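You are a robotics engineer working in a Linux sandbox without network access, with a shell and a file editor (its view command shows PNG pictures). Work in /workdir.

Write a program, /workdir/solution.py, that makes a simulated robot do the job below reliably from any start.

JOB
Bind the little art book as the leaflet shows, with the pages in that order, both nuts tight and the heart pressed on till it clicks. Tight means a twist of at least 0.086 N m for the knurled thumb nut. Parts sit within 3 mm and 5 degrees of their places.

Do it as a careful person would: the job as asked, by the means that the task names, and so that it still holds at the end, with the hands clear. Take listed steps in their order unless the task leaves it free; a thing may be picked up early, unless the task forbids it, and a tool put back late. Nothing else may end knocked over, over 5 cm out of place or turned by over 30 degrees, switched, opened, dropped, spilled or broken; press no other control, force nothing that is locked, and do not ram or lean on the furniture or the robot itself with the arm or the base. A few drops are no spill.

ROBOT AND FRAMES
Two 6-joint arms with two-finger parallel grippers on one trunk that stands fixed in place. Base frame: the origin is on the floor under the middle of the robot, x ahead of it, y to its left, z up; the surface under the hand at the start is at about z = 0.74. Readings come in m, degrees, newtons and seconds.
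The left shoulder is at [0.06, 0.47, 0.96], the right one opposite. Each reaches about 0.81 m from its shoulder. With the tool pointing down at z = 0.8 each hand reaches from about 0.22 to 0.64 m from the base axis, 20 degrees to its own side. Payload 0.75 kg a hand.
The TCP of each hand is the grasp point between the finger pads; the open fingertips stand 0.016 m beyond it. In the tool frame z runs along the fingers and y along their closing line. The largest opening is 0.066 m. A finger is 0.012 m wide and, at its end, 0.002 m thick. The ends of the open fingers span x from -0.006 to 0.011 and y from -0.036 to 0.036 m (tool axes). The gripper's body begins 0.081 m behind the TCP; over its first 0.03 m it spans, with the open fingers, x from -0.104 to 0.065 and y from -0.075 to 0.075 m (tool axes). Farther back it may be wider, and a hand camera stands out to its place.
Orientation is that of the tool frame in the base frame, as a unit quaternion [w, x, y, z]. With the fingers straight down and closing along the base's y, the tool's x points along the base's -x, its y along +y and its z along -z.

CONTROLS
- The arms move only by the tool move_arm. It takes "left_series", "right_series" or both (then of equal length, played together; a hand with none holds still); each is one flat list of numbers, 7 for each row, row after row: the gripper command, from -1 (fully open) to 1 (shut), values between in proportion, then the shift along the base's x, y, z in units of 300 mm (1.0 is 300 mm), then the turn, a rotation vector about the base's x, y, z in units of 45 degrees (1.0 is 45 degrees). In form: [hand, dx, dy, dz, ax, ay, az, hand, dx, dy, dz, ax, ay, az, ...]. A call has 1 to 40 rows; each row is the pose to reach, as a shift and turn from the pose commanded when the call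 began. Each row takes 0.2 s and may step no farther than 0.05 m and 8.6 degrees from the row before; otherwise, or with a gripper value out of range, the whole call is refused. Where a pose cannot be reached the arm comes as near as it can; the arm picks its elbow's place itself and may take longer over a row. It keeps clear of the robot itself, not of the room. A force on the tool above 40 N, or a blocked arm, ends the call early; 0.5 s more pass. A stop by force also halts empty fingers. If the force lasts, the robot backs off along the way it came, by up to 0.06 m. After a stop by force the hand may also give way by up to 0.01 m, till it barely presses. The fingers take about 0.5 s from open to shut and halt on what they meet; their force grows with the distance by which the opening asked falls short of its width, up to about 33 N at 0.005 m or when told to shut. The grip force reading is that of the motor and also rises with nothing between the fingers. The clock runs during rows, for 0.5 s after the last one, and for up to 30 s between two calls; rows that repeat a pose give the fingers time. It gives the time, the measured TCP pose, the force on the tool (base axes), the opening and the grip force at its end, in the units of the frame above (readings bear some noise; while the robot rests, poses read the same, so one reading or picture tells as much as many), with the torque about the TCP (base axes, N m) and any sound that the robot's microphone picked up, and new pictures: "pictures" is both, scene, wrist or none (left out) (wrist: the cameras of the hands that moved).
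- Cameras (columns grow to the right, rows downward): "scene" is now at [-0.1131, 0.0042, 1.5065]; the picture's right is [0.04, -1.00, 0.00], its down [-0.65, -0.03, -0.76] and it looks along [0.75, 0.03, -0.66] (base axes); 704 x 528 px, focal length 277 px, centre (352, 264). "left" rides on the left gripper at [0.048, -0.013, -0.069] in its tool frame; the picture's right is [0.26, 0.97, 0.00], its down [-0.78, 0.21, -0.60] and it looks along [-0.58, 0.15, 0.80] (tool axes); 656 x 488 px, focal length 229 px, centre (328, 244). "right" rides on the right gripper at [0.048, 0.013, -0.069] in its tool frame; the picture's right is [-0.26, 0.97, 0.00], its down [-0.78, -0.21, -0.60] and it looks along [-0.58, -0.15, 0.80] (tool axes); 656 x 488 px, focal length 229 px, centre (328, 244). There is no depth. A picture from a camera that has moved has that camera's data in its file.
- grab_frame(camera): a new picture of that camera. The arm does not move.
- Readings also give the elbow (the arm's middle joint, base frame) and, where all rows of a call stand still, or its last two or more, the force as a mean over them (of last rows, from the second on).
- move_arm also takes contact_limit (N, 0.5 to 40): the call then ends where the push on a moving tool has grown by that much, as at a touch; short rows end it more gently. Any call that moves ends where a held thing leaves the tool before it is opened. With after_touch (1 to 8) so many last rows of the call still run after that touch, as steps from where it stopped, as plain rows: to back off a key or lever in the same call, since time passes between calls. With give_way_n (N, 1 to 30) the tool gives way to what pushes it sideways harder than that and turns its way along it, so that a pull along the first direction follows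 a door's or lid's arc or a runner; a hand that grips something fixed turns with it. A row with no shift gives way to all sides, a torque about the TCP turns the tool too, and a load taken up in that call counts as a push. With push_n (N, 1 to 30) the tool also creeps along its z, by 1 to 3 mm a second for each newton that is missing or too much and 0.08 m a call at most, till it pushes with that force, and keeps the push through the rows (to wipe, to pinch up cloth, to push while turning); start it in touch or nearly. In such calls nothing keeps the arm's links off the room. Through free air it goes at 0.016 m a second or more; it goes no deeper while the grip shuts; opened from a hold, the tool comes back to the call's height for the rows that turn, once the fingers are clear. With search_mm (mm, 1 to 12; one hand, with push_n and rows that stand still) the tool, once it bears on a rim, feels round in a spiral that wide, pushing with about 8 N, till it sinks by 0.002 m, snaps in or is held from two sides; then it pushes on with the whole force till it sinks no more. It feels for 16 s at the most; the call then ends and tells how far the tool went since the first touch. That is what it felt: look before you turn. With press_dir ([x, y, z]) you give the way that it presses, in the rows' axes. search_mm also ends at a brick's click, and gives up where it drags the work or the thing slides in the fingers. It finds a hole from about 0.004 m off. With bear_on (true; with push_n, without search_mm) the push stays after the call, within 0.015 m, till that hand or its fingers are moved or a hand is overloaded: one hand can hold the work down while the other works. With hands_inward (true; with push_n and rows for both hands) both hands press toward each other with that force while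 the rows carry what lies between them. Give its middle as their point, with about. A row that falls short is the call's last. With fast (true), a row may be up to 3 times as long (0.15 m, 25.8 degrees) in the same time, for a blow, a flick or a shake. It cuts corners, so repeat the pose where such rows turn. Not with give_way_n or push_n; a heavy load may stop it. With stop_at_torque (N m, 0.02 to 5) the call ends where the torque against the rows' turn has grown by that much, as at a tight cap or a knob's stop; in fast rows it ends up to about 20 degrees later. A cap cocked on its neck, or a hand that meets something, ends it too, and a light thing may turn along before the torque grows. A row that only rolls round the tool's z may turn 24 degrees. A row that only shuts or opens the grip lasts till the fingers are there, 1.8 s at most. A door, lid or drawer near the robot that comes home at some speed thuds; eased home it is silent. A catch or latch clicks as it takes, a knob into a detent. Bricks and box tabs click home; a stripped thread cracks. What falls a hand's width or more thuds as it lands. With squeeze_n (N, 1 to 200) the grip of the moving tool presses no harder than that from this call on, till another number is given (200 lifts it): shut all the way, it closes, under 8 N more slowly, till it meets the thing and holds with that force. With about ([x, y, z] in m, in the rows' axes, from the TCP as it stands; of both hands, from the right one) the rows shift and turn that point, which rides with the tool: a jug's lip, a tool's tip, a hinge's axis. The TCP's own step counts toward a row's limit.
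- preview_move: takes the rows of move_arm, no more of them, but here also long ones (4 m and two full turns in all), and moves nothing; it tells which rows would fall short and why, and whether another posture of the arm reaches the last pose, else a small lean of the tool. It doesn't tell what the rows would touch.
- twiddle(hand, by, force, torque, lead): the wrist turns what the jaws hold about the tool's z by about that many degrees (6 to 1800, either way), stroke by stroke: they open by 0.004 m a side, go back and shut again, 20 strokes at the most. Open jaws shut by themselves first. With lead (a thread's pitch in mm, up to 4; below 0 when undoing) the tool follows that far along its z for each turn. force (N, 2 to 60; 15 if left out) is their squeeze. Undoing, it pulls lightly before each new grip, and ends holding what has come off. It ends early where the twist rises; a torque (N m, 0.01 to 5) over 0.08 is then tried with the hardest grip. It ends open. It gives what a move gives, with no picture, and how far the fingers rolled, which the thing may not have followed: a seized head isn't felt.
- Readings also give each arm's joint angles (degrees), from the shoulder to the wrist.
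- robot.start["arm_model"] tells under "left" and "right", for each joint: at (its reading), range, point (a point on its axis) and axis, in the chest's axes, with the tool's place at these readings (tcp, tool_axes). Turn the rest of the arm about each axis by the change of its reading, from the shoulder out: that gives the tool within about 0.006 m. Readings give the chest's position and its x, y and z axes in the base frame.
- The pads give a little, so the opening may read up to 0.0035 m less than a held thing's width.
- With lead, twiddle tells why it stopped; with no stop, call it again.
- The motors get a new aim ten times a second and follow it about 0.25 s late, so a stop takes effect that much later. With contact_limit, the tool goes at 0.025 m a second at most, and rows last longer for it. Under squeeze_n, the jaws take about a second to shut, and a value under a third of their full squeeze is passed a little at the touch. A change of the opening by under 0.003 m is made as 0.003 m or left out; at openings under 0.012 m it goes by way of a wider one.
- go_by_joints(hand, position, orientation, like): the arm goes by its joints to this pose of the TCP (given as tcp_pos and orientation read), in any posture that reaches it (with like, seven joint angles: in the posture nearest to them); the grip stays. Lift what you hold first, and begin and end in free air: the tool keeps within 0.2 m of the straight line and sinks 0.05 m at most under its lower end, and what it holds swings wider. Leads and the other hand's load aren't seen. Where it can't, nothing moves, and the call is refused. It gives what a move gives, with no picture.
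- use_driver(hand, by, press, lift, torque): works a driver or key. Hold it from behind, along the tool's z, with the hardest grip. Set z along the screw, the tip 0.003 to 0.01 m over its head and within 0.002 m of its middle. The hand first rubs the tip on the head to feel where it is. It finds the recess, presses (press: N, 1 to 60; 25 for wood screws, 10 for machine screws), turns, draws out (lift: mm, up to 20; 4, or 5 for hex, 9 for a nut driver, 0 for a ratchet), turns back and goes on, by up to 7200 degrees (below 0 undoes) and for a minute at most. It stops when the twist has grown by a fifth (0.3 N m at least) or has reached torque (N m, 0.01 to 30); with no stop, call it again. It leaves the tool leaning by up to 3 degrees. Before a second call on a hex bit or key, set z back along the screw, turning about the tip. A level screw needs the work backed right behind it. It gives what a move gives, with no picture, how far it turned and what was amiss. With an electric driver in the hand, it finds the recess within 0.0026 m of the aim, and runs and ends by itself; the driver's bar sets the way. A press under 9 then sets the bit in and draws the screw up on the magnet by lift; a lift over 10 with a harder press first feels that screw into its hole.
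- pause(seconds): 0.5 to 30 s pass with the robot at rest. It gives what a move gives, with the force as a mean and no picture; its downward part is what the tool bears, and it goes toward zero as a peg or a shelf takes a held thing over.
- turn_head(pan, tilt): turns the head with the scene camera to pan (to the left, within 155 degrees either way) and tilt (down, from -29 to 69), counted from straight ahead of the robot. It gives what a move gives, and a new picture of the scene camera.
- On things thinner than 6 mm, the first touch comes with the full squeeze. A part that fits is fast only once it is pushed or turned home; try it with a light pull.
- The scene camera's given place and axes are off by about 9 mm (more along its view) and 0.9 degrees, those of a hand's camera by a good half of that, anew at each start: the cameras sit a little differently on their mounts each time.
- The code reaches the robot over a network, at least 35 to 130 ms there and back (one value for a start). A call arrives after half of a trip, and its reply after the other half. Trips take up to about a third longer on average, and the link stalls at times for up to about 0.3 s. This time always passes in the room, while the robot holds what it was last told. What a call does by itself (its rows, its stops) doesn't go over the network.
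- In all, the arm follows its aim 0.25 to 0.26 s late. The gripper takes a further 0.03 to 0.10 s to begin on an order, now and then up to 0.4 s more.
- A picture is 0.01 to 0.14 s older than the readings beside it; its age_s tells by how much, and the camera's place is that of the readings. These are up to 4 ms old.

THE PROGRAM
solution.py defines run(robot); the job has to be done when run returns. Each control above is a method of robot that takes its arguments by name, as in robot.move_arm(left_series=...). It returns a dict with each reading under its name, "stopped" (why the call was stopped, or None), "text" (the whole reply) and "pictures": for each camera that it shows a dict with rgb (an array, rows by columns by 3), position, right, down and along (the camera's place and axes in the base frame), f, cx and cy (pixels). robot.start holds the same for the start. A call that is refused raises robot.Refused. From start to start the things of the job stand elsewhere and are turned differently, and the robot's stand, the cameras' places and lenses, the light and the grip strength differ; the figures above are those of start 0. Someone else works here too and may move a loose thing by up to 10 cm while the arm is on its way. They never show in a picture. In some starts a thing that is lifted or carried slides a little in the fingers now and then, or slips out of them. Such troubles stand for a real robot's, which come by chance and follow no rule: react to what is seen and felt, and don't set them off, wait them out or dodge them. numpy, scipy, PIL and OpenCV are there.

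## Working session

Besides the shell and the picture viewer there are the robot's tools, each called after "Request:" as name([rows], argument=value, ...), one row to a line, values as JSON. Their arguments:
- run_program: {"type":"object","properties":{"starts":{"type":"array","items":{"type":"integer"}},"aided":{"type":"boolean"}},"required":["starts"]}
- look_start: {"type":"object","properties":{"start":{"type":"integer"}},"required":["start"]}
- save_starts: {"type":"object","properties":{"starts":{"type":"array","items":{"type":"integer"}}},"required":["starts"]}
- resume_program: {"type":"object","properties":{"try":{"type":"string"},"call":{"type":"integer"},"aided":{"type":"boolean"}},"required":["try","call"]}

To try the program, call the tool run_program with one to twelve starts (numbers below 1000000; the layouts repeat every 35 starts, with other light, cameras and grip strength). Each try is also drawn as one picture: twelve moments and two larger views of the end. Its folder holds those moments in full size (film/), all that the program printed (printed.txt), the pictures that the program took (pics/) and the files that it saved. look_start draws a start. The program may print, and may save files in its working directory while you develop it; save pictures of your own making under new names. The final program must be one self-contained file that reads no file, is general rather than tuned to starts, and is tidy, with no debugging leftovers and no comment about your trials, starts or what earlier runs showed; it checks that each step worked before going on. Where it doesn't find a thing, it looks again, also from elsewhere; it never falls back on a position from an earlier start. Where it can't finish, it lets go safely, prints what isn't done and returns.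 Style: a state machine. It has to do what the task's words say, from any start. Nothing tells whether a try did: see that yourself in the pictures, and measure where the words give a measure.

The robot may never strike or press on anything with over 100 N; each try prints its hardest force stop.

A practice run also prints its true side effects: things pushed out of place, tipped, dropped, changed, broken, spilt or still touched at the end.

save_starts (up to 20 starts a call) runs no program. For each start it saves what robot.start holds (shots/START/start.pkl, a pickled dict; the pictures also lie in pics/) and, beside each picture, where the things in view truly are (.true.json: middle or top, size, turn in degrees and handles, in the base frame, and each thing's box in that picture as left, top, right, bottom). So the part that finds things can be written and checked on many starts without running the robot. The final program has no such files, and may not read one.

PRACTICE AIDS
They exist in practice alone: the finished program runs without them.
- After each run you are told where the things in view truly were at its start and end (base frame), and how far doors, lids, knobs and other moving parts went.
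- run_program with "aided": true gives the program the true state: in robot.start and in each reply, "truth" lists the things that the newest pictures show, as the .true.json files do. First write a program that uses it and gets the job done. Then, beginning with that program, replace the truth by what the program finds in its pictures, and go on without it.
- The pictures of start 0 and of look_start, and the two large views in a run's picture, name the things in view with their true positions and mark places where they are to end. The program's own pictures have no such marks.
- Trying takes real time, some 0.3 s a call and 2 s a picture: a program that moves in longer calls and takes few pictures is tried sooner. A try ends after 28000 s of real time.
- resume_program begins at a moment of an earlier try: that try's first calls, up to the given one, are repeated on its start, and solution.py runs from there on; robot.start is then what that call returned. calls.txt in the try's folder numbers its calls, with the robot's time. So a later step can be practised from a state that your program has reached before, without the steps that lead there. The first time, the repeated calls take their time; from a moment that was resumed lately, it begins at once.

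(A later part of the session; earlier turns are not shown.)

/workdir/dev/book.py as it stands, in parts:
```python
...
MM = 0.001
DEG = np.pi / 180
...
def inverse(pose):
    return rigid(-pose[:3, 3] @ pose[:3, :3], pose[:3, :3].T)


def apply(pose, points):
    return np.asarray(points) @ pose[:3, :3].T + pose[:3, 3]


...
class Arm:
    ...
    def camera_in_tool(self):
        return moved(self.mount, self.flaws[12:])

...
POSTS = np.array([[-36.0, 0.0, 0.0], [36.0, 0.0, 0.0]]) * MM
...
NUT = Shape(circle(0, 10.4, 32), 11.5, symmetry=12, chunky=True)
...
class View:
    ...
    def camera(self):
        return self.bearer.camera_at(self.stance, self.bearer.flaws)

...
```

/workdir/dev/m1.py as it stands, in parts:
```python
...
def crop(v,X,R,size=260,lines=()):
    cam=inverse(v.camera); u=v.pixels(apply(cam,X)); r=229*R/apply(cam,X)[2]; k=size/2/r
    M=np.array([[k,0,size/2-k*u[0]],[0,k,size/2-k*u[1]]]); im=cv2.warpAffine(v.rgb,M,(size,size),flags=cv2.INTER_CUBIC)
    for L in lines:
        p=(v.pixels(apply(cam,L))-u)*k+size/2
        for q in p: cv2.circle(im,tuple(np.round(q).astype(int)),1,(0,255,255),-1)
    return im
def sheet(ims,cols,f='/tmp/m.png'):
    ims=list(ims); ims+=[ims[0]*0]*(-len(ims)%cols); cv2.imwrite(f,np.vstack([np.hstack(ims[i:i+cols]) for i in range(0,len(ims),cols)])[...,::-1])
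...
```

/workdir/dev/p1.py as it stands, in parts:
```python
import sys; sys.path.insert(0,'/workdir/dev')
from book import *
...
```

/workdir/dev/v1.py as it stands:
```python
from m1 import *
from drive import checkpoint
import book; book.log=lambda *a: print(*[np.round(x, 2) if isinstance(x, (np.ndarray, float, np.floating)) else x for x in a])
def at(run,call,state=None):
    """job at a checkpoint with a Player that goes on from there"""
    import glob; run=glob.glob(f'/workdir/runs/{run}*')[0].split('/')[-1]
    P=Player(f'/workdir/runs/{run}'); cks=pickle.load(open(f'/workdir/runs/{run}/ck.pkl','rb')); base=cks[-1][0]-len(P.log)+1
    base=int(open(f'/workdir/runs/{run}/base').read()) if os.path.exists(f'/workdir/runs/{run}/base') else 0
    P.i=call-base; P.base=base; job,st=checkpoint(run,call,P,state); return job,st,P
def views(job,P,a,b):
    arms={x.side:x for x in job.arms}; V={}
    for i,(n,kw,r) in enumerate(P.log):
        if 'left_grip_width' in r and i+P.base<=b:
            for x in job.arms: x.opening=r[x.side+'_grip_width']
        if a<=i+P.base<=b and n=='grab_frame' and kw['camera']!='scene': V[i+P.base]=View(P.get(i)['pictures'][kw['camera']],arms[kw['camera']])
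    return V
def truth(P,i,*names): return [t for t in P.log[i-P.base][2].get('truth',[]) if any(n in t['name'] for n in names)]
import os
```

```bash
cd /workdir; n=$(grep -n "PLAN front cover" runs/054_start87/notes.txt | tail -1 | cut -d: -f1); tail -n +$n runs/054_start87/notes.txt | grep -v "home \|homed" | cut -c1-170 | head -110
```

```text
PLAN front cover left BIND [536.95  64.38 755.58] [398.35 287.02 804.5 ] 0.4
@ 793 LOOK 839
   examine front cover 2 122 0.87 [1.94 1.98 2.01 2.01] [557.92  63.12 755.67] [  0.24  -0.04 -90.82]
  seen [ 0.98 -0.91 -0.39] [-0.1   1.13  0.17]
@ 798 PICK 842
  sunk -4.7 [ 0.7  -0.81  5.1 ]
  gripped 57.1 12.9
  lifted 57.1
@ 811 THREAD 854
  in hand 61 0.95 [ 2.94 -0.03 -4.57  0.24 -0.23  0.13]
  beside 77.07 [-48.  18.  35.] 15.0
  in hand 53 0.83 [ 2.94  0.04 -4.42  0.45 -0.29  0.33]
  posts [1.   0.94] [-0.38  0.21 -0.48] 0.01
  caught 3.09 [-2.51 -0.09  5.22] [-1.8  0.8  7.5]
  caught 3.09 [-2.3  -0.09  4.92] [0.2 1.3 4.8]
  caught 3.09 [-2.33 -0.68  4.77] [-0.6  0.3  2.4]
  caught 3.09 [-3.08 -0.97  4.49] [-0.6 -0.7  2.4]
  threaded [2.19 0.8  4.55] 0.95 [ 0.5 -0.4  4.1]
@ 831 SEAT 956
  seated 68 0.89 [-0.24 -0.99 -1.52] [ 0.1   0.38 -0.96]
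  posts [0.82 0.65] [-0.04  0.1  -0.57] -0.84
@ 833 PLAN 957
PLAN nut left BIND [280.64 349.23 757.67] [396.77 323.01 813.  ] 0.01
@ 833 LOOK 958
   examine nut 2 36 0.56 [3.21] [280.98 349.43 756.19] [-1.98  2.14 -0.04]
  seen [ 0.13 -0.01 -1.47] [ 0.    0.   -0.04]
@ 838 PICK 962
  sunk 0.22 [-0.78 -0.16 -0.22]
  gripped 19.5 32.8
  lifted 19.5
@ 850 SCREW 969
  in hand 13 0.76 [ 0.72 -0.04 -1.38 -0.    0.   -0.  ]
  beside 24.08 [-12.   6.  20.] 0.0
  in hand 9 0.53 [ 3.38 -0.91 -0.41  0.01 -0.   -0.  ]
  book 1 54 1.0 [ 0.52 -0.26 -1.3 ] [0.32 0.69 0.68]
  posts [0.59] [0.07 0.07 0.11] -0.09
  probe 0 5 [ 3.23  3.66 -4.55] 4.26 [-1.5  2.  18.6]
  probe 0 0 [ 0.29 -0.12 -0.99] 3.97 [-1.5  0.6  8.3]
  probe 2.2 0 [ 3.05 -0.6  -0.28] 3.66 [-1.7  2.1  8.7]
  probe -1.6 0 [-1.56 -0.4   0.09] 3.58 [-0.6  0.8  8.2]
  probe 4.4 0 [ 5.2  -0.23  0.07] 3.48 [-1.1  1.2  6.1]
  probe 1.1 -2 [ 1.59 -1.34  0.13] 3.98 [-1.2  1.1  9.5]
  probe 1.1 2 [ 0.64  2.06 -0.22] 3.68 [-1.   1.   8.6]
  probe 3.3 2 [3.41 1.76 0.31] 3.27 [-1.5  1.   6.7]
  probe 3.3 -2 [ 3.51 -2.31  0.03] 3.29 [-0.1 -0.2 10.5]
  probe -1.1 -2 [ 0.   -2.09  0.22] 3.59 [-0.8  0.9  8.4]
  probe -1.1 2 [-0.27  1.73  0.77] 3.29 [-2.5  2.  10.1]
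  probe 6.6 0 [ 7.54 -0.4   0.21] 3.49 [-0.9  0.7  8.3]
  probe 5.5 2 [6.19 1.75 0.14] 3.38 [-1.1  1.1  9.9]
  probe 5.5 -2 [ 5.9  -2.23  0.25] 4.17 [-1.7  1.1  9.8]
SETBACK SCREW Setback('the nut does not go over the post') 
@ 1043 RECOVER 1181
@ 1044 SCREW 1182
  in hand 8 0.47 [ 2.78 -0.81  0.54  0.01 -0.   -0.  ]
  beside 26.23 [-12.  12.  20.] 0.0
  in hand 15 0.83 [ 1.32 -0.41  4.3   0.01 -0.   -0.  ]
  book 1 52 0.96 [ 5.25 -3.24 -1.93] [ 0.23  0.46 -2.57]
  posts [0.47] [ 0.53 -0.31 -0.04] -0.45
  probe 0 5 [2.36 3.77 0.13] 3.05 [-0.1 -0.5  6.7]
  probe 0 0 [ 0.39 -0.75 -0.22] 3.09 [-2.7 -0.4  7.6]
  probe 2.2 0 [ 3.54 -0.97  1.  ] 3.67 [-1.  -0.9  6.7]
  probe -1.6 0 [-1.86 -2.06  0.58] 3.76 [-3.2  2.2  9.4]
  probe 4.4 0 [ 6.52 -0.46  1.12] 3.47 [-1.  -1.4  6.2]
  probe 1.1 -2 [ 1.29 -3.41  0.41] 3.78 [-2.3 -0.2 10.7]
  probe 1.1 2 [ 2.28  1.11 -0.55] 3.47 [-1.7 -0.5  7. ]
  probe 3.3 2 [4.01 1.54 0.33] 4.07 [-0.8 -0.1  6.8]
  probe 3.3 -2 [ 4.8  -2.94  0.96] 3.68 [-0.1 -1.5  7.8]
  probe -1.1 -2 [ 0.28 -2.5   0.28] 4.16 [-1.2 -0.4 10.3]
  probe -1.1 2 [ 1.19  0.23 -0.01] 3.06 [-0.1 -0.8  6.9]
  probe 6.6 0 [ 7.13 -0.6   2.82] 3.28 [-1.2 -0.7  7.4]
  started [ 6.12 -3.94 -5.79]
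@ 1213 PLAN 1396
@ 1213 TIGHTEN 1396
  book 1 131 0.86 [ 1.24  2.01 -2.15] [-0.24  0.34  0.98]
  nut 1 0.02 [-35.86  -0.12  15.27] 314
@ 1219 SEARCH 1405
   examine front cover 4 137 0.67 [1.75 2.09 2.1  2.11] [407.26 285.35 799.84] [ -0.3    0.25 -86.7 ]
   examine nut 3 79 0.82 [3.41] [577.92 234.53 755.31] [1.97 3.97 0.07]
   examine nut 3 58 0.6 [2.67] [410.83 309.46 811.19] [0.91 1.53 0.01]
  searched 0.12 5 []
@ 1234 LOCATE 1419
   examine front cover 2 113 0.8 [2.02 1.97 1.96 1.94] [407.68 285.34 799.49] [ -0.29   0.02 -86.58]
  located [ 0.41 -0.01 -2.01] [0.   0.29 0.13]
@ 1239 PLAN 1424
PLAN nut left BIND [577.52 234.73 755.33] [405.53 321.27 813.  ] 0.21
@ 1239 LOOK 1425
   examine nut 2 54 0.84 [3.14] [576.73 234.44 757.32] [ 0.61 -1.63  0.06]
  seen [-0.63 -0.23  2.  ] [ 0.    0.   -0.01]
@ 1244 PICK 1429
  sunk -1.8 [ 1.37 -1.53  1.8 ]
  gripped 0.0 25.1
SETBACK PICK Setback('the fingers have not closed on the nut') 
@ 1254 RECOVER 1434
@ 1256 SEARCH 1439
   examine nut 5 0 0.0 [0.] [576.9  234.5  757.32] [0.   0.   0.06]
   examine nut 4 75 0.7 [2.45] [539.82 299.31 756.56] [-0.23 -2.02 17.19]
  searched 0.12 5 []
@ 1271 LOCATE 1451
   examine front cover 2 84 0.59 [1.9  2.03 2.08 2.06] [407.82 285.07 799.14] [ -0.6    0.06 -86.64]
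  located [ 0.14 -0.27 -2.36] [ 0.03  0.6  -0.06]
@ 1276 PLAN 1455
PLAN nut left BIND [540.02 299.35 756.56] [405.71 321.01 813.  ] 0.0
@ 1276 LOOK 1456
   examine nut 2 49 0.77 [3.11] [540.03 299.66 755.42] [-2.7  -2.26 17.25]
  seen [ 0.3   0.12 -1.13] [0.   0.   0.05]
@ 1281 PICK 1460
  sunk -1.63 [ 0.98 -0.53  1.63]
  gripped 19.8 32.7
  lifted 19.8
@ 1293 SCREW 1469
```

```bash
cd /workdir/dev; cat > /tmp/a.py <<'EOF'
import sys; sys.path.insert(0,'/workdir/dev')
from v1 import *
job,st,P=at('054_start87',850)
V=views(job,P,833,1300); print(list(V))
ims=[]
for i,v in list(V.items())[:18]:
    ims.append(cv2.putText(cv2.resize(v.rgb[100:420,130:530],(500,400)),str(i),(5,20),0,0.7,(255,255,0),2))
sheet(ims[:9],3)
for i in (837,849,851,853,856,1043,1046,1048): print(i,[(t['name'][:5],np.round(t['centre'],4).tolist(),t['yaw'],t.get('size')) for t in truth(P,i,'nut','front')])
EOF
python3 /tmp/a.py
```

```text
[833, 836, 838, 851, 853, 1045, 1047, 1217, 1219, 1222, 1225, 1228, 1231, 1234, 1237, 1239, 1242, 1244, 1259, 1262, 1265, 1268, 1271, 1274, 1276, 1279, 1281, 1294, 1296]
837 [('front', [0.382, 0.284, 0.801], -84.0, [0.11, 0.058, 0.008])]
849 [('front', [0.382, 0.284, 0.801], -84.0, [0.11, 0.058, 0.008])]
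851 [('front', [0.382, 0.284, 0.801], -84.0, [0.11, 0.058, 0.008])]
853 [('front', [0.382, 0.284, 0.801], -84.0, [0.11, 0.058, 0.008])]
856 [('front', [0.382, 0.284, 0.801], -84.0, [0.11, 0.058, 0.008])]
1043 [('front', [0.388, 0.282, 0.801], -87.0, [0.11, 0.058, 0.008])]
1046 [('front', [0.388, 0.282, 0.801], -87.0, [0.11, 0.058, 0.008])]
1048 [('front', [0.388, 0.282, 0.801], -87.0, [0.11, 0.058, 0.008])]
```

View /tmp/m.png

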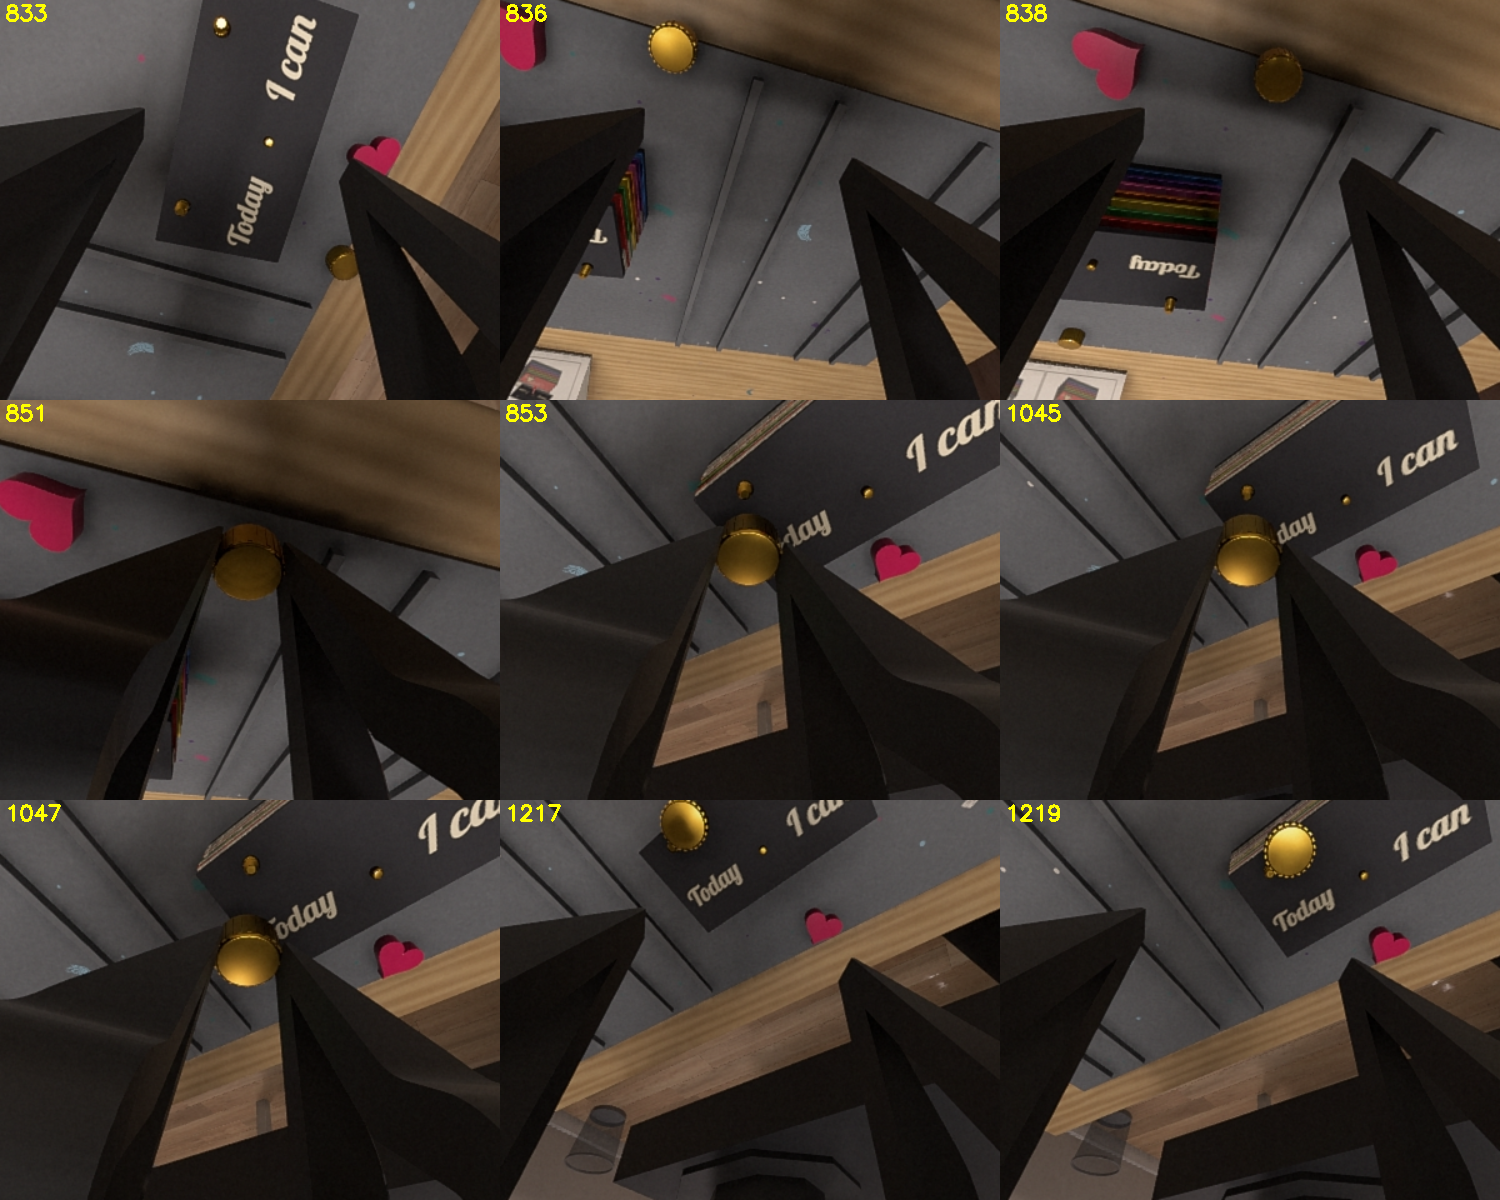

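```bash
cd /workdir; n=$(grep -n "@ 1293 SCREW" runs/054_start87/notes.txt | tail -1 | cut -d: -f1); tail -n +$n runs/054_start87/notes.txt | grep -v "home \|homed\|examine\|located" | awk '/probe/{gsub(/[\[\]]/,""); printf "%s ", $6; p=1; next} {if(p) print ""; p=0; print}' | cut -c1-150 | head -120
```

```text
@ 1293 SCREW 1469
  in hand 16 0.89 [ 0.93  0.02 -2.94  0.   -0.    0.  ]
  beside 24.08 [-12.   6.  20.] 0.0
  in hand 15 0.83 [ 1.55 -0.26 -3.63  0.    0.   -0.  ]
  book 1 47 0.85 [ 0.17  0.09 -1.85] [ 0.14  1.21 -0.11]
  posts [0.59] [ 0.18  0.15 -0.09] -0.18
-3.9 -0.9 -0.65 0.3 -0.33 0.01 0.48 -0.32 0. 0.79 0.38 -0.2 0.19 -0.12 
SETBACK SCREW Setback('the nut does not go over the post') 
@ 1482 RECOVER 1760
@ 1483 SCREW 1760
  in hand 17 0.94 [ 1.55 -0.26 -3.83  0.    0.   -0.  ]
  beside 24.08 [-12.   6.  20.] 0.0
  in hand 16 0.89 [ 1.44 -0.11 -3.63  0.   -0.   -0.  ]
  book 1 51 0.91 [ 5.07 -4.22 -1.91] [ 0.02  1.21 -1.08]
  posts [0.76] [-0.23  0.44  0.08] 0.18
-3.87 -0.6 -0.4 0.28 -0.33 0.19 0.4 0.29 -0.34 1.49 
  started [ 2.62  4.74 -0.33]
@ 1619 PLAN 2014
@ 1619 TIGHTEN 2014
  book 1 129 0.85 [ 2.84 -2.17 -2.27] [-0.09  0.75 -0.83]
  nut 0 0.0 [-36.   -0.   15.5] 314
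@ 1625 SEARCH 2021
  searched 0.12 5 []
@ 1640 LOCATE 2032
@ 1645 PLAN 2035
PLAN nut left BIND [462.63 322.16 757.51] [414.67 315.2  813.  ] 0.0
@ 1645 LOOK 2036
  seen [ 0.07  0.07 -0.42] [0.   0.   0.02]
@ 1650 PICK 2039
  sunk 4.19 [-2.66 -0.68 -4.19]
SETBACK PICK Setback('the fingers do not get round the nut') 
@ 1664 RECOVER 2055
@ 1665 SEARCH 2058
  searched 0.12 5 []
@ 1680 LOCATE 2068
@ 1685 PLAN 2071
PLAN nut left BIND [462.4 322.1 757.5] [412.65 315.68 813.  ] 0.0
@ 1685 LOOK 2072
  seen [0.31 0.11 0.1 ] [ 0.  0. -0.]
@ 1690 PICK 2076
  sunk 1.26 [-3.23 -1.53 -0.66]
  gripped 19.5 32.8
   STOPPED stopped in row 4 (left hand): the held thing left the tool; the commanded pose is now the measured one []
SETBACK PICK Setback('a move was cut short: stopped in row 4 (left hand): the held thing left the tool; the commanded pose is now the measured one') 
@ 1704 RECOVER 2094
@ 1707 SEARCH 2095
  searched 0.12 5 []
@ 1722 LOCATE 2105
@ 1727 PLAN 2108
PLAN nut left BIND [463.11 323.57 757.36] [410.72 316.13 813.  ] 0.01
@ 1727 LOOK 2109
  seen [ 0.18 -0.18  0.94] [0.   0.   0.03]
@ 1732 PICK 2112
  sunk 0.09 [-1.23 -0.14 -0.09]
  gripped 18.5 32.7
  lifted 18.5
@ 1744 SCREW 2120
  in hand 13 0.87 [ 0.02 -0.32 -0.72  0.   -0.    0.  ]
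  beside 24.08 [-12.   6.  20.] -0.0
  in hand 14 0.93 [ 0.07 -0.33 -0.67  0.    0.   -0.  ]
  book 1 50 0.88 [ 0.12  0.16 -1.66] [ 0.11  1.29 -0.27]
  posts [0.59] [ 0.28  0.55 -0.05] -0.23
-1. 0.07 0.06 -0.31 0.1 0.08 -0.07 -0.03 -0.05 -0.26 -0.03 0.04 -0.06 -0.18 
SETBACK SCREW Setback('the nut does not go over the post') 
@ 1914 RECOVER 2323
@ 1915 SCREW 2324
  in hand 12 0.8 [ 0.19 -0.34 -0.78  0.   -0.   -0.  ]
  beside 23.32 [-12.   0.  20.] -0.0
  in hand 11 0.73 [ 0.36 -0.34 -0.97  0.   -0.   -0.  ]
  book 1 50 0.88 [ 3.73 -2.06 -2.1 ] [ 0.05  1.16 -1.86]
  posts [0.47] [ 0.46  0.13 -0.09] -0.38
-1.46 -0.1 -0.14 0.18 0.25 -0.1 0.13 0.11 0.16 -0.11 -0.05 -0.18 0.01 -0.08 
SETBACK SCREW Setback('the nut does not go over the post') 
@ 2108 RECOVER 2553
@ 2109 SCREW 2553
  in hand 10 0.67 [ 0.17 -0.4  -0.79  0.   -0.   -0.  ]
  beside 24.08 [-12.   6.  20.] 0.0
  in hand 13 0.87 [ 0.05 -0.35 -0.67  0.   -0.   -0.  ]
  book 1 51 0.88 [ 2.94 -1.81 -1.85] [ 0.03  1.32 -1.34]
  posts [0.59] [ 0.18  0.43 -0.01] -0.13
-1.19 0.3 -0.24 0.1 0.27 0.19 0.03 -0.22 -0.06 0.1 -0.05 -0.07 -0.09 0.02 
SETBACK SCREW Setback('the nut does not go over the post') 
@ 2308 RECOVER 2777
@ 2309 SET_DOWN 2778
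  in hand 15 1.0 [-0.35 -0.14 -0.24  0.   -0.   -0.  ]
  set down 0.3 -2.79
@ 2329 SEARCH 2822
  searched 0.12 5 []
@ 2344 LOCATE 2832
@ 2349 PLAN 2835
PLAN nut left BIND [467.77 325.8  757.14] [412.72 311.67 813.  ] 0.01
@ 2349 LOOK 2836
  seen [ 0.38 -0.16  2.5 ] [ 0.    0.   -0.01]
@ 2354 PICK 2840
  sunk 0.07 [ 0.14 -2.05 -0.07]
  gripped 19.5 32.9
  lifted 19.5
@ 2365 SCREW 2850
  in hand 13 0.76 [ 2.34 -0.33  0.39  0.   -0.   -0.  ]
  beside 25.81 [-6. 12. 20.] -0.0
  in hand 16 0.94 [ 2.39 -0.26  0.57  0.    0.   -0.  ]
  book 1 48 0.84 [ 0.59  0.07 -1.76] [ 0.37  1.53 -0.39]
  posts [0.59] [-0.15  0.78  0.19] 0.06
-0.62 0.58 0.7 -0.42 0.93 -0.1 0.14 0.52 0.28 -0.59 -0.66 0.34 0.47 0.42 
SETBACK SCREW Setback('the nut does not go over the post') 
@ 2552 RECOVER 3050
@ 2553 SCREW 3051
  in hand 11 0.69 [ 0.69  0.1   0.66 -0.   -0.    0.  ]
  beside 26.23 [-12.  12.  20.] 0.0
  in hand 12 0.75 [ 0.48 -0.    0.87  0.   -0.   -0.  ]
  book 1 50 0.89 [ 2.32 -1.11 -2.38] [ 0.16  1.29 -1.57]
  posts [0.71] [-0.23  0.47  0.23] 0.17
0.53 -0.01 0.3 -0.22 0.7 0.38 0.13 0.03 -0.08 -0.49 -0.65 0.78 0.59 0.64 
SETBACK SCREW Setback('the nut does not go over the post') 
@ 2726 RECOVER 3229
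@ 2727 SCREW 3230
  in hand 9 0.56 [ 0.89 -0.07  0.45  0.   -0.   -0.  ]
  beside 23.32 [-12.   0.  20.] -0.0
  in hand 13 0.81 [ 0.49  0.11  0.93 -0.   -0.    0.  ]
  book 1 56 0.98 [ 2.23 -0.92 -1.9 ] [ 0.16  0.51 -0.75]
```

```bash
cd /workdir; n=$(grep -n "PLAN nut" runs/054_start89/notes.txt | grep BIND | head -1 | cut -d: -f1); tail -n +$n runs/054_start89/notes.txt | grep -v "home \|homed\|examine\|located\|twist\|gripped\|released" | cut -c1-150 | head -150
```

```text
PLAN nut left BIND [283.1  248.48 757.48] [414.85 295.91 813.  ] 0.0
@ 881 LOOK 869
  seen [-0.3  -0.33  1.73] [0.   0.   0.04]
@ 886 PICK 872
  sunk 0.16 [-0.38  0.29 -0.16]
  lifted 19.8
@ 897 SCREW 882
  in hand 15 0.83 [ 0.94 -0.17  1.15  0.   -0.   -0.  ]
  beside 24.08 [-12.   6.  20.] 0.0
  in hand 15 0.83 [ 0.47 -0.09  1.55  0.   -0.   -0.  ]
  book 1 50 0.96 [-0.45 -0.56 -2.14] [0.32 0.59 0.27]
  posts [0.53] [ 0.26 -1.1  -0.02] -0.18
  probe 0 5 [ 0.89  4.56 -0.12] 3.95 [-2.8  1.8  9. ]
  probe 0 0 [ 1.09 -0.46 -0.13] 4.16 [-1.6  1.4  9. ]
  probe 2.2 0 [ 2.74 -0.4  -0.25] 3.76 [-0.8  1.8  9.5]
  probe -1.6 0 [-0.84  1.13  0.1 ] 3.57 [-1.6  2.   8.1]
  probe 4.4 0 [ 5.24  0.31 -1.66] 3.16 [-1.1  0.9  7.1]
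  probe 1.1 -2 [ 1.81 -2.48  0.66] 4.07 [-1.   1.7  8.7]
  probe 1.1 2 [1.94 1.6  0.48] 3.74 [-1.5  1.4  7.1]
  probe 3.3 2 [3.83 2.26 0.23] 3.36 [-1.1  0.9  5.4]
  probe 3.3 -2 [ 3.34 -2.09  0.43] 4.17 [-2.3  2.9  8.8]
  probe -1.1 -2 [-1.45 -1.35  0.22] 3.28 [-2.4  2.2  7.7]
  probe -1.1 2 [-0.75  2.14  0.42] 3.06 [-0.8  1.5  6.5]
  probe 6.6 0 [7.04 0.55 0.23] 4.05 [-1.4  3.3  8.5]
  probe 5.5 2 [5.47 1.97 0.1 ] 3.67 [-2.3  2.3  6.2]
  probe 5.5 -2 [ 6.82 -2.65  0.54] 3.55 [ 0.5  1.1 12.5]
SETBACK SCREW Setback('the nut does not go over the post') 
@ 1086 RECOVER 1268
@ 1087 SCREW 1272
  in hand 10 0.56 [ 1.22 -0.26  0.96  0.    0.   -0.  ]
  beside 24.08 [-12.   6.  20.] -0.0
  in hand 10 0.56 [ 1.76 -0.5   0.38  0.01  0.   -0.  ]
  book 13 16 0.31 [-6.22 -7.69 -0.58] [ 1.71 -5.09  3.95]
SETBACK SCREW Setback('the book is not where it was') 
@ 1090 RECOVER 1278
@ 1091 SCREW 1285
  in hand 10 0.56 [ 1.75 -0.52 -0.03  0.01  0.   -0.  ]
  beside 26.23 [-12.  12.  20.] 0.0
  in hand 10 0.56 [ 1.59 -0.14 -0.11  0.   -0.   -0.  ]
  book 13 18 0.35 [-1.77 -0.53 -1.27] [ 0.81 -3.19  2.61]
SETBACK SCREW Setback('the book is not where it was') 
@ 1094 RECOVER 1290
@ 1095 SET_DOWN 1296
   STOPPED stopped in row 26 (left hand): the held thing left the tool; the commanded pose is now the measured one []
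SETBACK SET_DOWN Setback('a move was cut short: stopped in row 26 (left hand): the held thing left the tool; the commanded pose is now the measured on
@ 1096 RECOVER 1321
@ 1099 SEARCH 1331
  searched 0.12 5 []
@ 1114 LOCATE 1347
@ 1119 PLAN 1352
@ 1119 TIGHTEN 1352
  book 1 107 0.83 [ 0.46  0.55 -2.51] [-0.66  0.04  0.04]
  nut 27 0.42 [-36.18   0.8   16.56] 0
@ 1137 PLAN 1399
@ 1137 TIGHTEN 1399
  book 1 108 0.84 [ 0.22  0.18 -2.32] [-0.81 -0.38 -0.22]
  nut 29 0.45 [-36.11   0.94  16.53] 316
@ 1156 PLAN 1473
@ 1156 TIGHTEN 1473
  book 1 109 0.84 [ 0.97 -0.11 -2.09] [-1.06 -0.49  0.2 ]
  nut 26 0.41 [-36.22   0.81  15.6 ] 632
@ 1176 PLAN 1520
@ 1176 TIGHTEN 1520
  book 1 105 0.81 [ 0.63  0.14 -2.37] [-0.84  0.23  0.28]
  nut 27 0.42 [-36.01   0.28  12.78] 947
@ 1195 PLAN 1586
@ 1195 TIGHTEN 1586
  book 1 98 0.76 [ 2.7   0.51 -2.86] [0.26 0.65 0.68]
  nut 24 0.38 [-34.68   0.8   12.96] 1262
@ 1214 PLAN 1665
@ 1214 TIGHTEN 1666
  book 1 105 0.81 [ 1.8  -0.19 -2.13] [-0.51  0.06  1.02]
  nut 33 0.52 [-34.95   0.91  13.49] 1577
@ 1233 PLAN 1730
@ 1233 TIGHTEN 1730
  book 1 113 0.88 [ 0.35  0.08 -2.24] [-0.52 -0.14 -0.51]
  nut 23 0.36 [-35.35   0.45  13.05] 1893
@ 1252 PLAN 1803
@ 1252 TIGHTEN 1803
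  book 1 107 0.84 [ 1.11  0.73 -2.39] [ 0.17  0.33 -0.64]
  nut 26 0.41 [-35.27   1.06  12.76] 2209
@ 1310 PLAN 1987
@ 1310 TIGHTEN 1987
  book 1 104 0.83 [-7.27  6.73 -2.95] [ 0.81  1.27 -6.24]
  nut 29 0.45 [-36.14   0.45  12.08] 2464
  test 0.22 0.13 0.1
@ 1344 PLAN 2046
@ 1344 TIGHTEN 2046
  book 1 102 0.8 [-3.8   3.06 -2.93] [ 1.07  0.94 -1.7 ]
  nut 28 0.44 [-34.84   0.38  10.6 ] 2494
@ 1378 PLAN 2116
@ 1378 TIGHTEN 2116
  book 1 105 0.81 [-10.07   6.25  -4.54] [ 1.57 -4.62 -4.78]
  nut 23 0.36 [-34.86   1.26  13.26] 2584
  test 0.09 0.11 0.1
@ 1416 PLAN 2180
@ 1416 TIGHTEN 2180
  book 1 107 0.82 [-4.82  2.35 -5.39] [ 1.6  -4.88 -2.68]
  nut 26 0.41 [-35.     0.9   12.93] 2614
@ 1452 PLAN 2258
@ 1452 TIGHTEN 2258
  book 1 112 0.78 [-3.02 10.68 -5.47] [  2.53  -5.31 -15.01]
  nut 35 0.55 [-35.79   0.99  12.61] 2719
  test 0.12 0.25 0.08
@ 1485 PLAN 2306
@ 1485 TIGHTEN 2306
  book 1 107 0.74 [-5.1   4.64 -6.37] [ 1.95 -5.55 -6.53]
  nut 36 0.56 [-36.35   0.8   12.84] 2746
  test 0.12 0.23 0.08
@ 1518 PLAN 2359
@ 1518 TIGHTEN 2359
  book 1 104 0.81 [-3.15  7.27 -6.18] [  3.33  -6.98 -12.39]
  nut 30 0.47 [-35.83   0.21  10.74] 2776
  test 0.09 0.23 0.08
@ 1551 LOCATE 2410
@ 1556 PLAN 2415
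PLAN nut left SET_DOWN [594.29 179.66 756.  ] [343.61 261.96 757.18] 0.89
@ 1556 LOOK 2426
  seen [-0.51  0.32  2.69] [ 0.    0.   -0.06]
@ 1561 PICK 2436
  sunk -2.26 [ 1.33 -0.92  2.26]
  lifted 19.5
@ 1573 SET_DOWN 2445
  in hand 9 0.6 [ 1.86 -0.48 -1.13  0.   -0.   -0.  ]
  set down 0.9 -1.1
@ 1586 PLAN 2482
PLAN nut left BIND [343.61 261.96 757.18] [225.35 332.41 813.  ] 0.01
@ 1586 LOOK 2482
  seen [-1.12 -1.39  0.67] [0.   0.   0.02]
@ 1592 PICK 2487
  sunk -0.53 [-0.53 -0.41  0.53]
  lifted 19.8
@ 1604 SCREW 2493
  in hand 14 0.78 [ 0.55  0.    0.66 -0.   -0.    0.  ]
  beside 24.08 [-12.   6.  20.] -0.0
  in hand 10 0.56 [ 0.33  0.14  1.07 -0.   -0.    0.  ]
  book 1 25 0.78 [-2.56 -3.82 -1.29] [-4.29  0.01 -1.96]
  posts [0.12] [0.29 1.08 0.07] -0.69
  probe 0 5 [-0.5  5.2  5.6] 0.07 [ 0.4 -0.2  1.4]
SETBACK SCREW Setback('the nut has missed the post') 
@ 1617 RECOVER 2502
@ 1618 SCREW 2502
  in hand 10 0.56 [ 0.18  0.24  1.38 -0.   -0.    0.  ]
  beside 24.08 [-12.   6.  20.] 0.0
  in hand 9 0.5 [ 0.3   0.14  1.32 -0.   -0.    0.  ]
  book 1 27 0.87 [-0.47  0.08 -0.94] [-3.97 -0.32 -0.19]
  posts [0.18] [-0.08  0.42  0.06] -0.14
  probe 0 5 [-0.08  4.54  5.95] 0.73 [ 0.4 -0.2  1.1]
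SETBACK SCREW Setback('the nut has missed the post') 
@ 1638 RECOVER 2514
```

```bash
cd /workdir/dev; cat > /tmp/a.py <<'EOF'
import sys; sys.path.insert(0,'/workdir/dev')
from v1 import *
import book
book.log=lambda *a:None
ims=[]
for run,calls in ('054_start87',(850,1293,1744,2365,2727)),('054_start89',(897,)),('054_start114',None),('054_start77',None):
    if calls is None:
        calls=[int(l.split()[1]) for l in open(f'/workdir/runs/{run}/notes.txt') if l.startswith('@') and l.split()[2]=='SCREW'][:1]
    for c in calls:
        job,st,P=at(run,c,'SCREW')
        V=views(job,P,c,c+5)
        v=list(V.values())[1]
        tool=v.camera@inverse(job.arm.camera_in_tool())
        nom=tool@inverse(job.move.hold.tool)
        ims.append(cv2.putText(crop(v,apply(nom,[0,0,-0.005]),0.035,400,[apply(nom,NUT.points),apply(nom,NUT.points-[0,0,NUT.thickness]),apply(job.tips,POSTS)]),f'{run[-3:]} {c}',(5,20),0,0.7,(255,255,0),2))
        print(run,c,job.arm.side,(job.arm.flaws[:6]/DEG).round(1),(job.arm.flaws[12:15]/MM).round(1),(job.arm.flaws[15:]/DEG).round(1),job.arm.joints/DEG)
sheet(ims,4)
EOF
python3 /tmp/a.py
```

```text
054_start87 850 left [-0.3  0.1 -0.1  0.4  0.8 -1.1] [ 0.1 -0.8  6. ] [-0.4  0.1  0. ] [ 28.88   7.08 141.78  -0.77  30.65  29.41]
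054_start87 1293 left [-0.3  0.1 -0.1  0.4  0.8 -1.1] [ 0.1 -0.8  6. ] [-0.4  0.1  0. ] [ 19.68  42.62  76.89  -0.12  59.56 127.25]
054_start87 1744 left [-0.3  0.1 -0.1  0.4  0.8 -1.1] [ 0.1 -0.8  6. ] [-0.4  0.1  0. ] [ 20.23  29.5  101.08  -0.7   48.29 140.74]
054_start87 2365 left [-0.3  0.1 -0.1  0.4  0.8 -1.1] [ 0.1 -0.8  6. ] [-0.4  0.1  0. ] [ 19.37  29.88 100.19  -0.4   48.71 109.92]
054_start87 2727 left [-0.3  0.1 -0.1  0.4  0.8 -1.1] [ 0.1 -0.8  6. ] [-0.4  0.1  0. ] [ 23.99  17.05 106.17  -0.27  55.24 156.64]
054_start89 897 left [-0.9  0.3 -0.5  0.5  2.5  3.8] [-7.5  0.1 -1.1] [ 0.1 -0.2 -0.1] [ 45.67  14.26 128.74  -0.29  34.82  58.14]
054_start114 852 left [ 0.8  0.2 -0.3 -3.   1.4 -2.3] [-1.3  7.6  1.4] [ 0.1 -0.2  0. ] [49.53 38.95 83.47  3.06 56.74 69.2 ]
054_start77 908 left [-1.6  0.7 -0.2  6.2 -0.1  0.4] [ 3.1  1.3 -9.4] [-0.  -0.2 -0. ] [16.59 32.4  96.05 -6.7  51.74 32.22]
```

View /tmp/m.png

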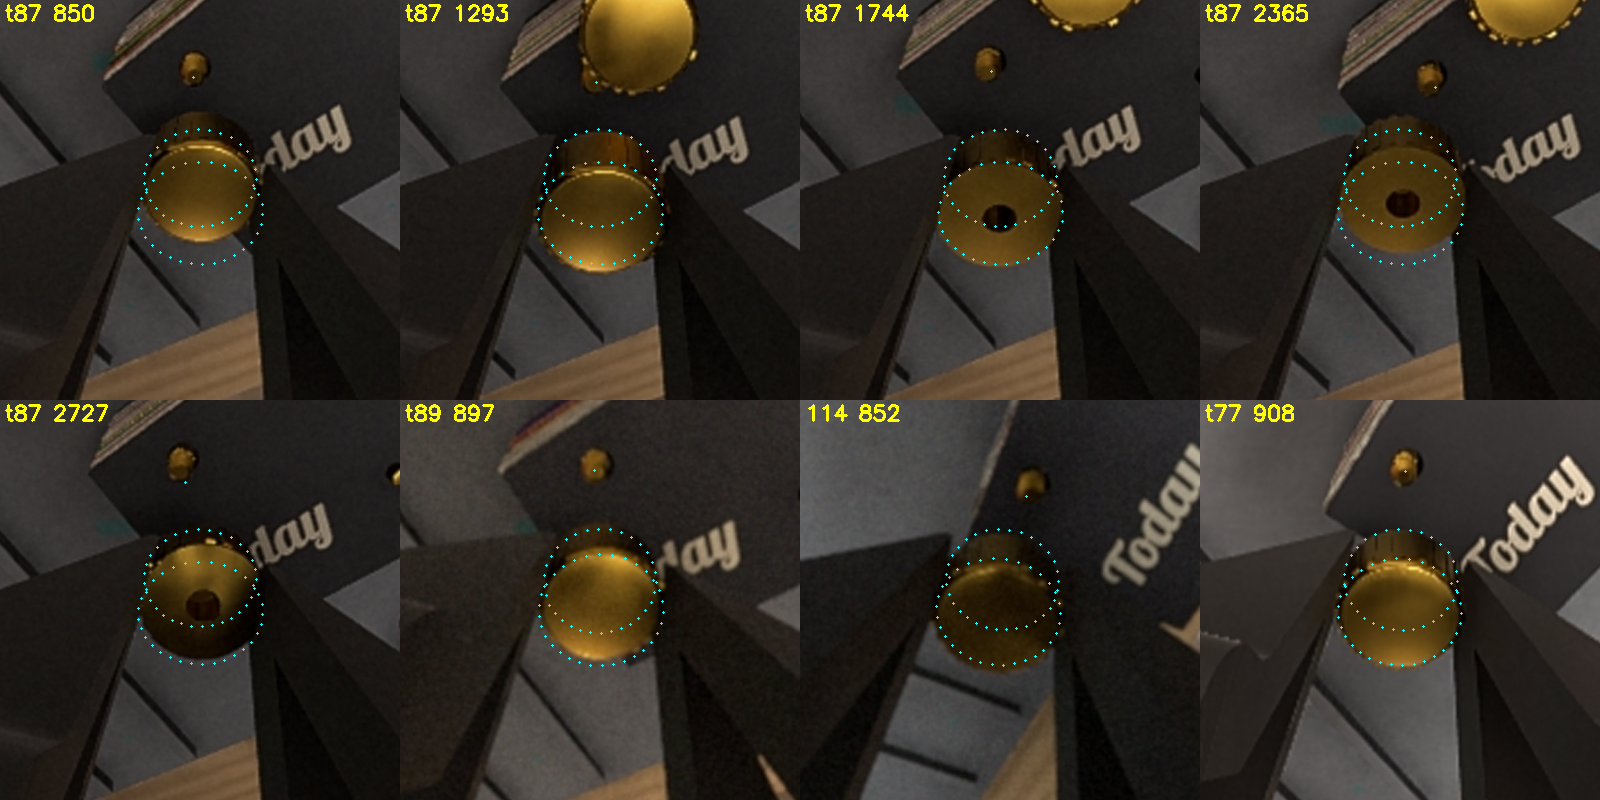

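```bash
cd /workdir/dev; cat > /tmp/a.py <<'EOF'
import sys; sys.path.insert(0,'/workdir/dev')
from v1 import *
import book
book.log=lambda *a:None
ims=[]
for run,calls in ('054_start87',(850,1044)),('054_start89',(897,1087)):
    for c in calls:
        job,st,P=at(run,c,'SCREW')
        V=views(job,P,c,c+5)
        for i,v in list(V.items())[:2]:
            v.rgb=(255*(v.rgb/255)**0.55).astype(np.uint8)
            tool=v.camera@inverse(job.arm.camera_in_tool())
            nom=tool@inverse(job.move.hold.tool)
            ims.append(cv2.putText(crop(v,apply(nom,[0,0,-0.005]),0.024,400,[apply(nom,NUT.points),apply(nom,NUT.points-[0,0,NUT.thickness])]),f'{run[-3:]} {i}',(5,20),0,0.7,(255,255,0),2))
sheet(ims,4)
for i in range(897,1100,1):
    t=truth(P,i,'nut','front')
    if i%12==0: print(i,[(t['name'][:5],np.round(t['centre'],4).tolist(),t['yaw']) for t in t])
EOF
python3 /tmp/a.py
```

```text
900 [('front', [0.397, 0.254, 0.801], -90.0)]
912 [('front', [0.397, 0.254, 0.801], -90.0)]
924 [('front', [0.398, 0.254, 0.801], -90.0)]
936 [('front', [0.398, 0.254, 0.801], -90.0)]
948 [('front', [0.398, 0.254, 0.801], -90.0)]
960 [('front', [0.398, 0.253, 0.801], -90.0)]
972 [('front', [0.4, 0.253, 0.801], -91.0)]
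984 [('front', [0.397, 0.251, 0.801], -91.0)]
996 [('front', [0.397, 0.248, 0.807], -90.0)]
1008 [('front', [0.402, 0.256, 0.816], -90.0)]
1020 [('front', [0.4, 0.255, 0.807], -90.0)]
1032 [('front', [0.395, 0.251, 0.803], -90.0)]
1044 [('front', [0.404, 0.249, 0.81], -90.0)]
1056 [('front', [0.404, 0.248, 0.807], -90.0)]
1068 [('front', [0.4, 0.248, 0.805], -90.0)]
1080 [('front', [0.403, 0.25, 0.804], -90.0)]
1092 [('front', [0.382, 0.26, 0.847], -90.0)]
```

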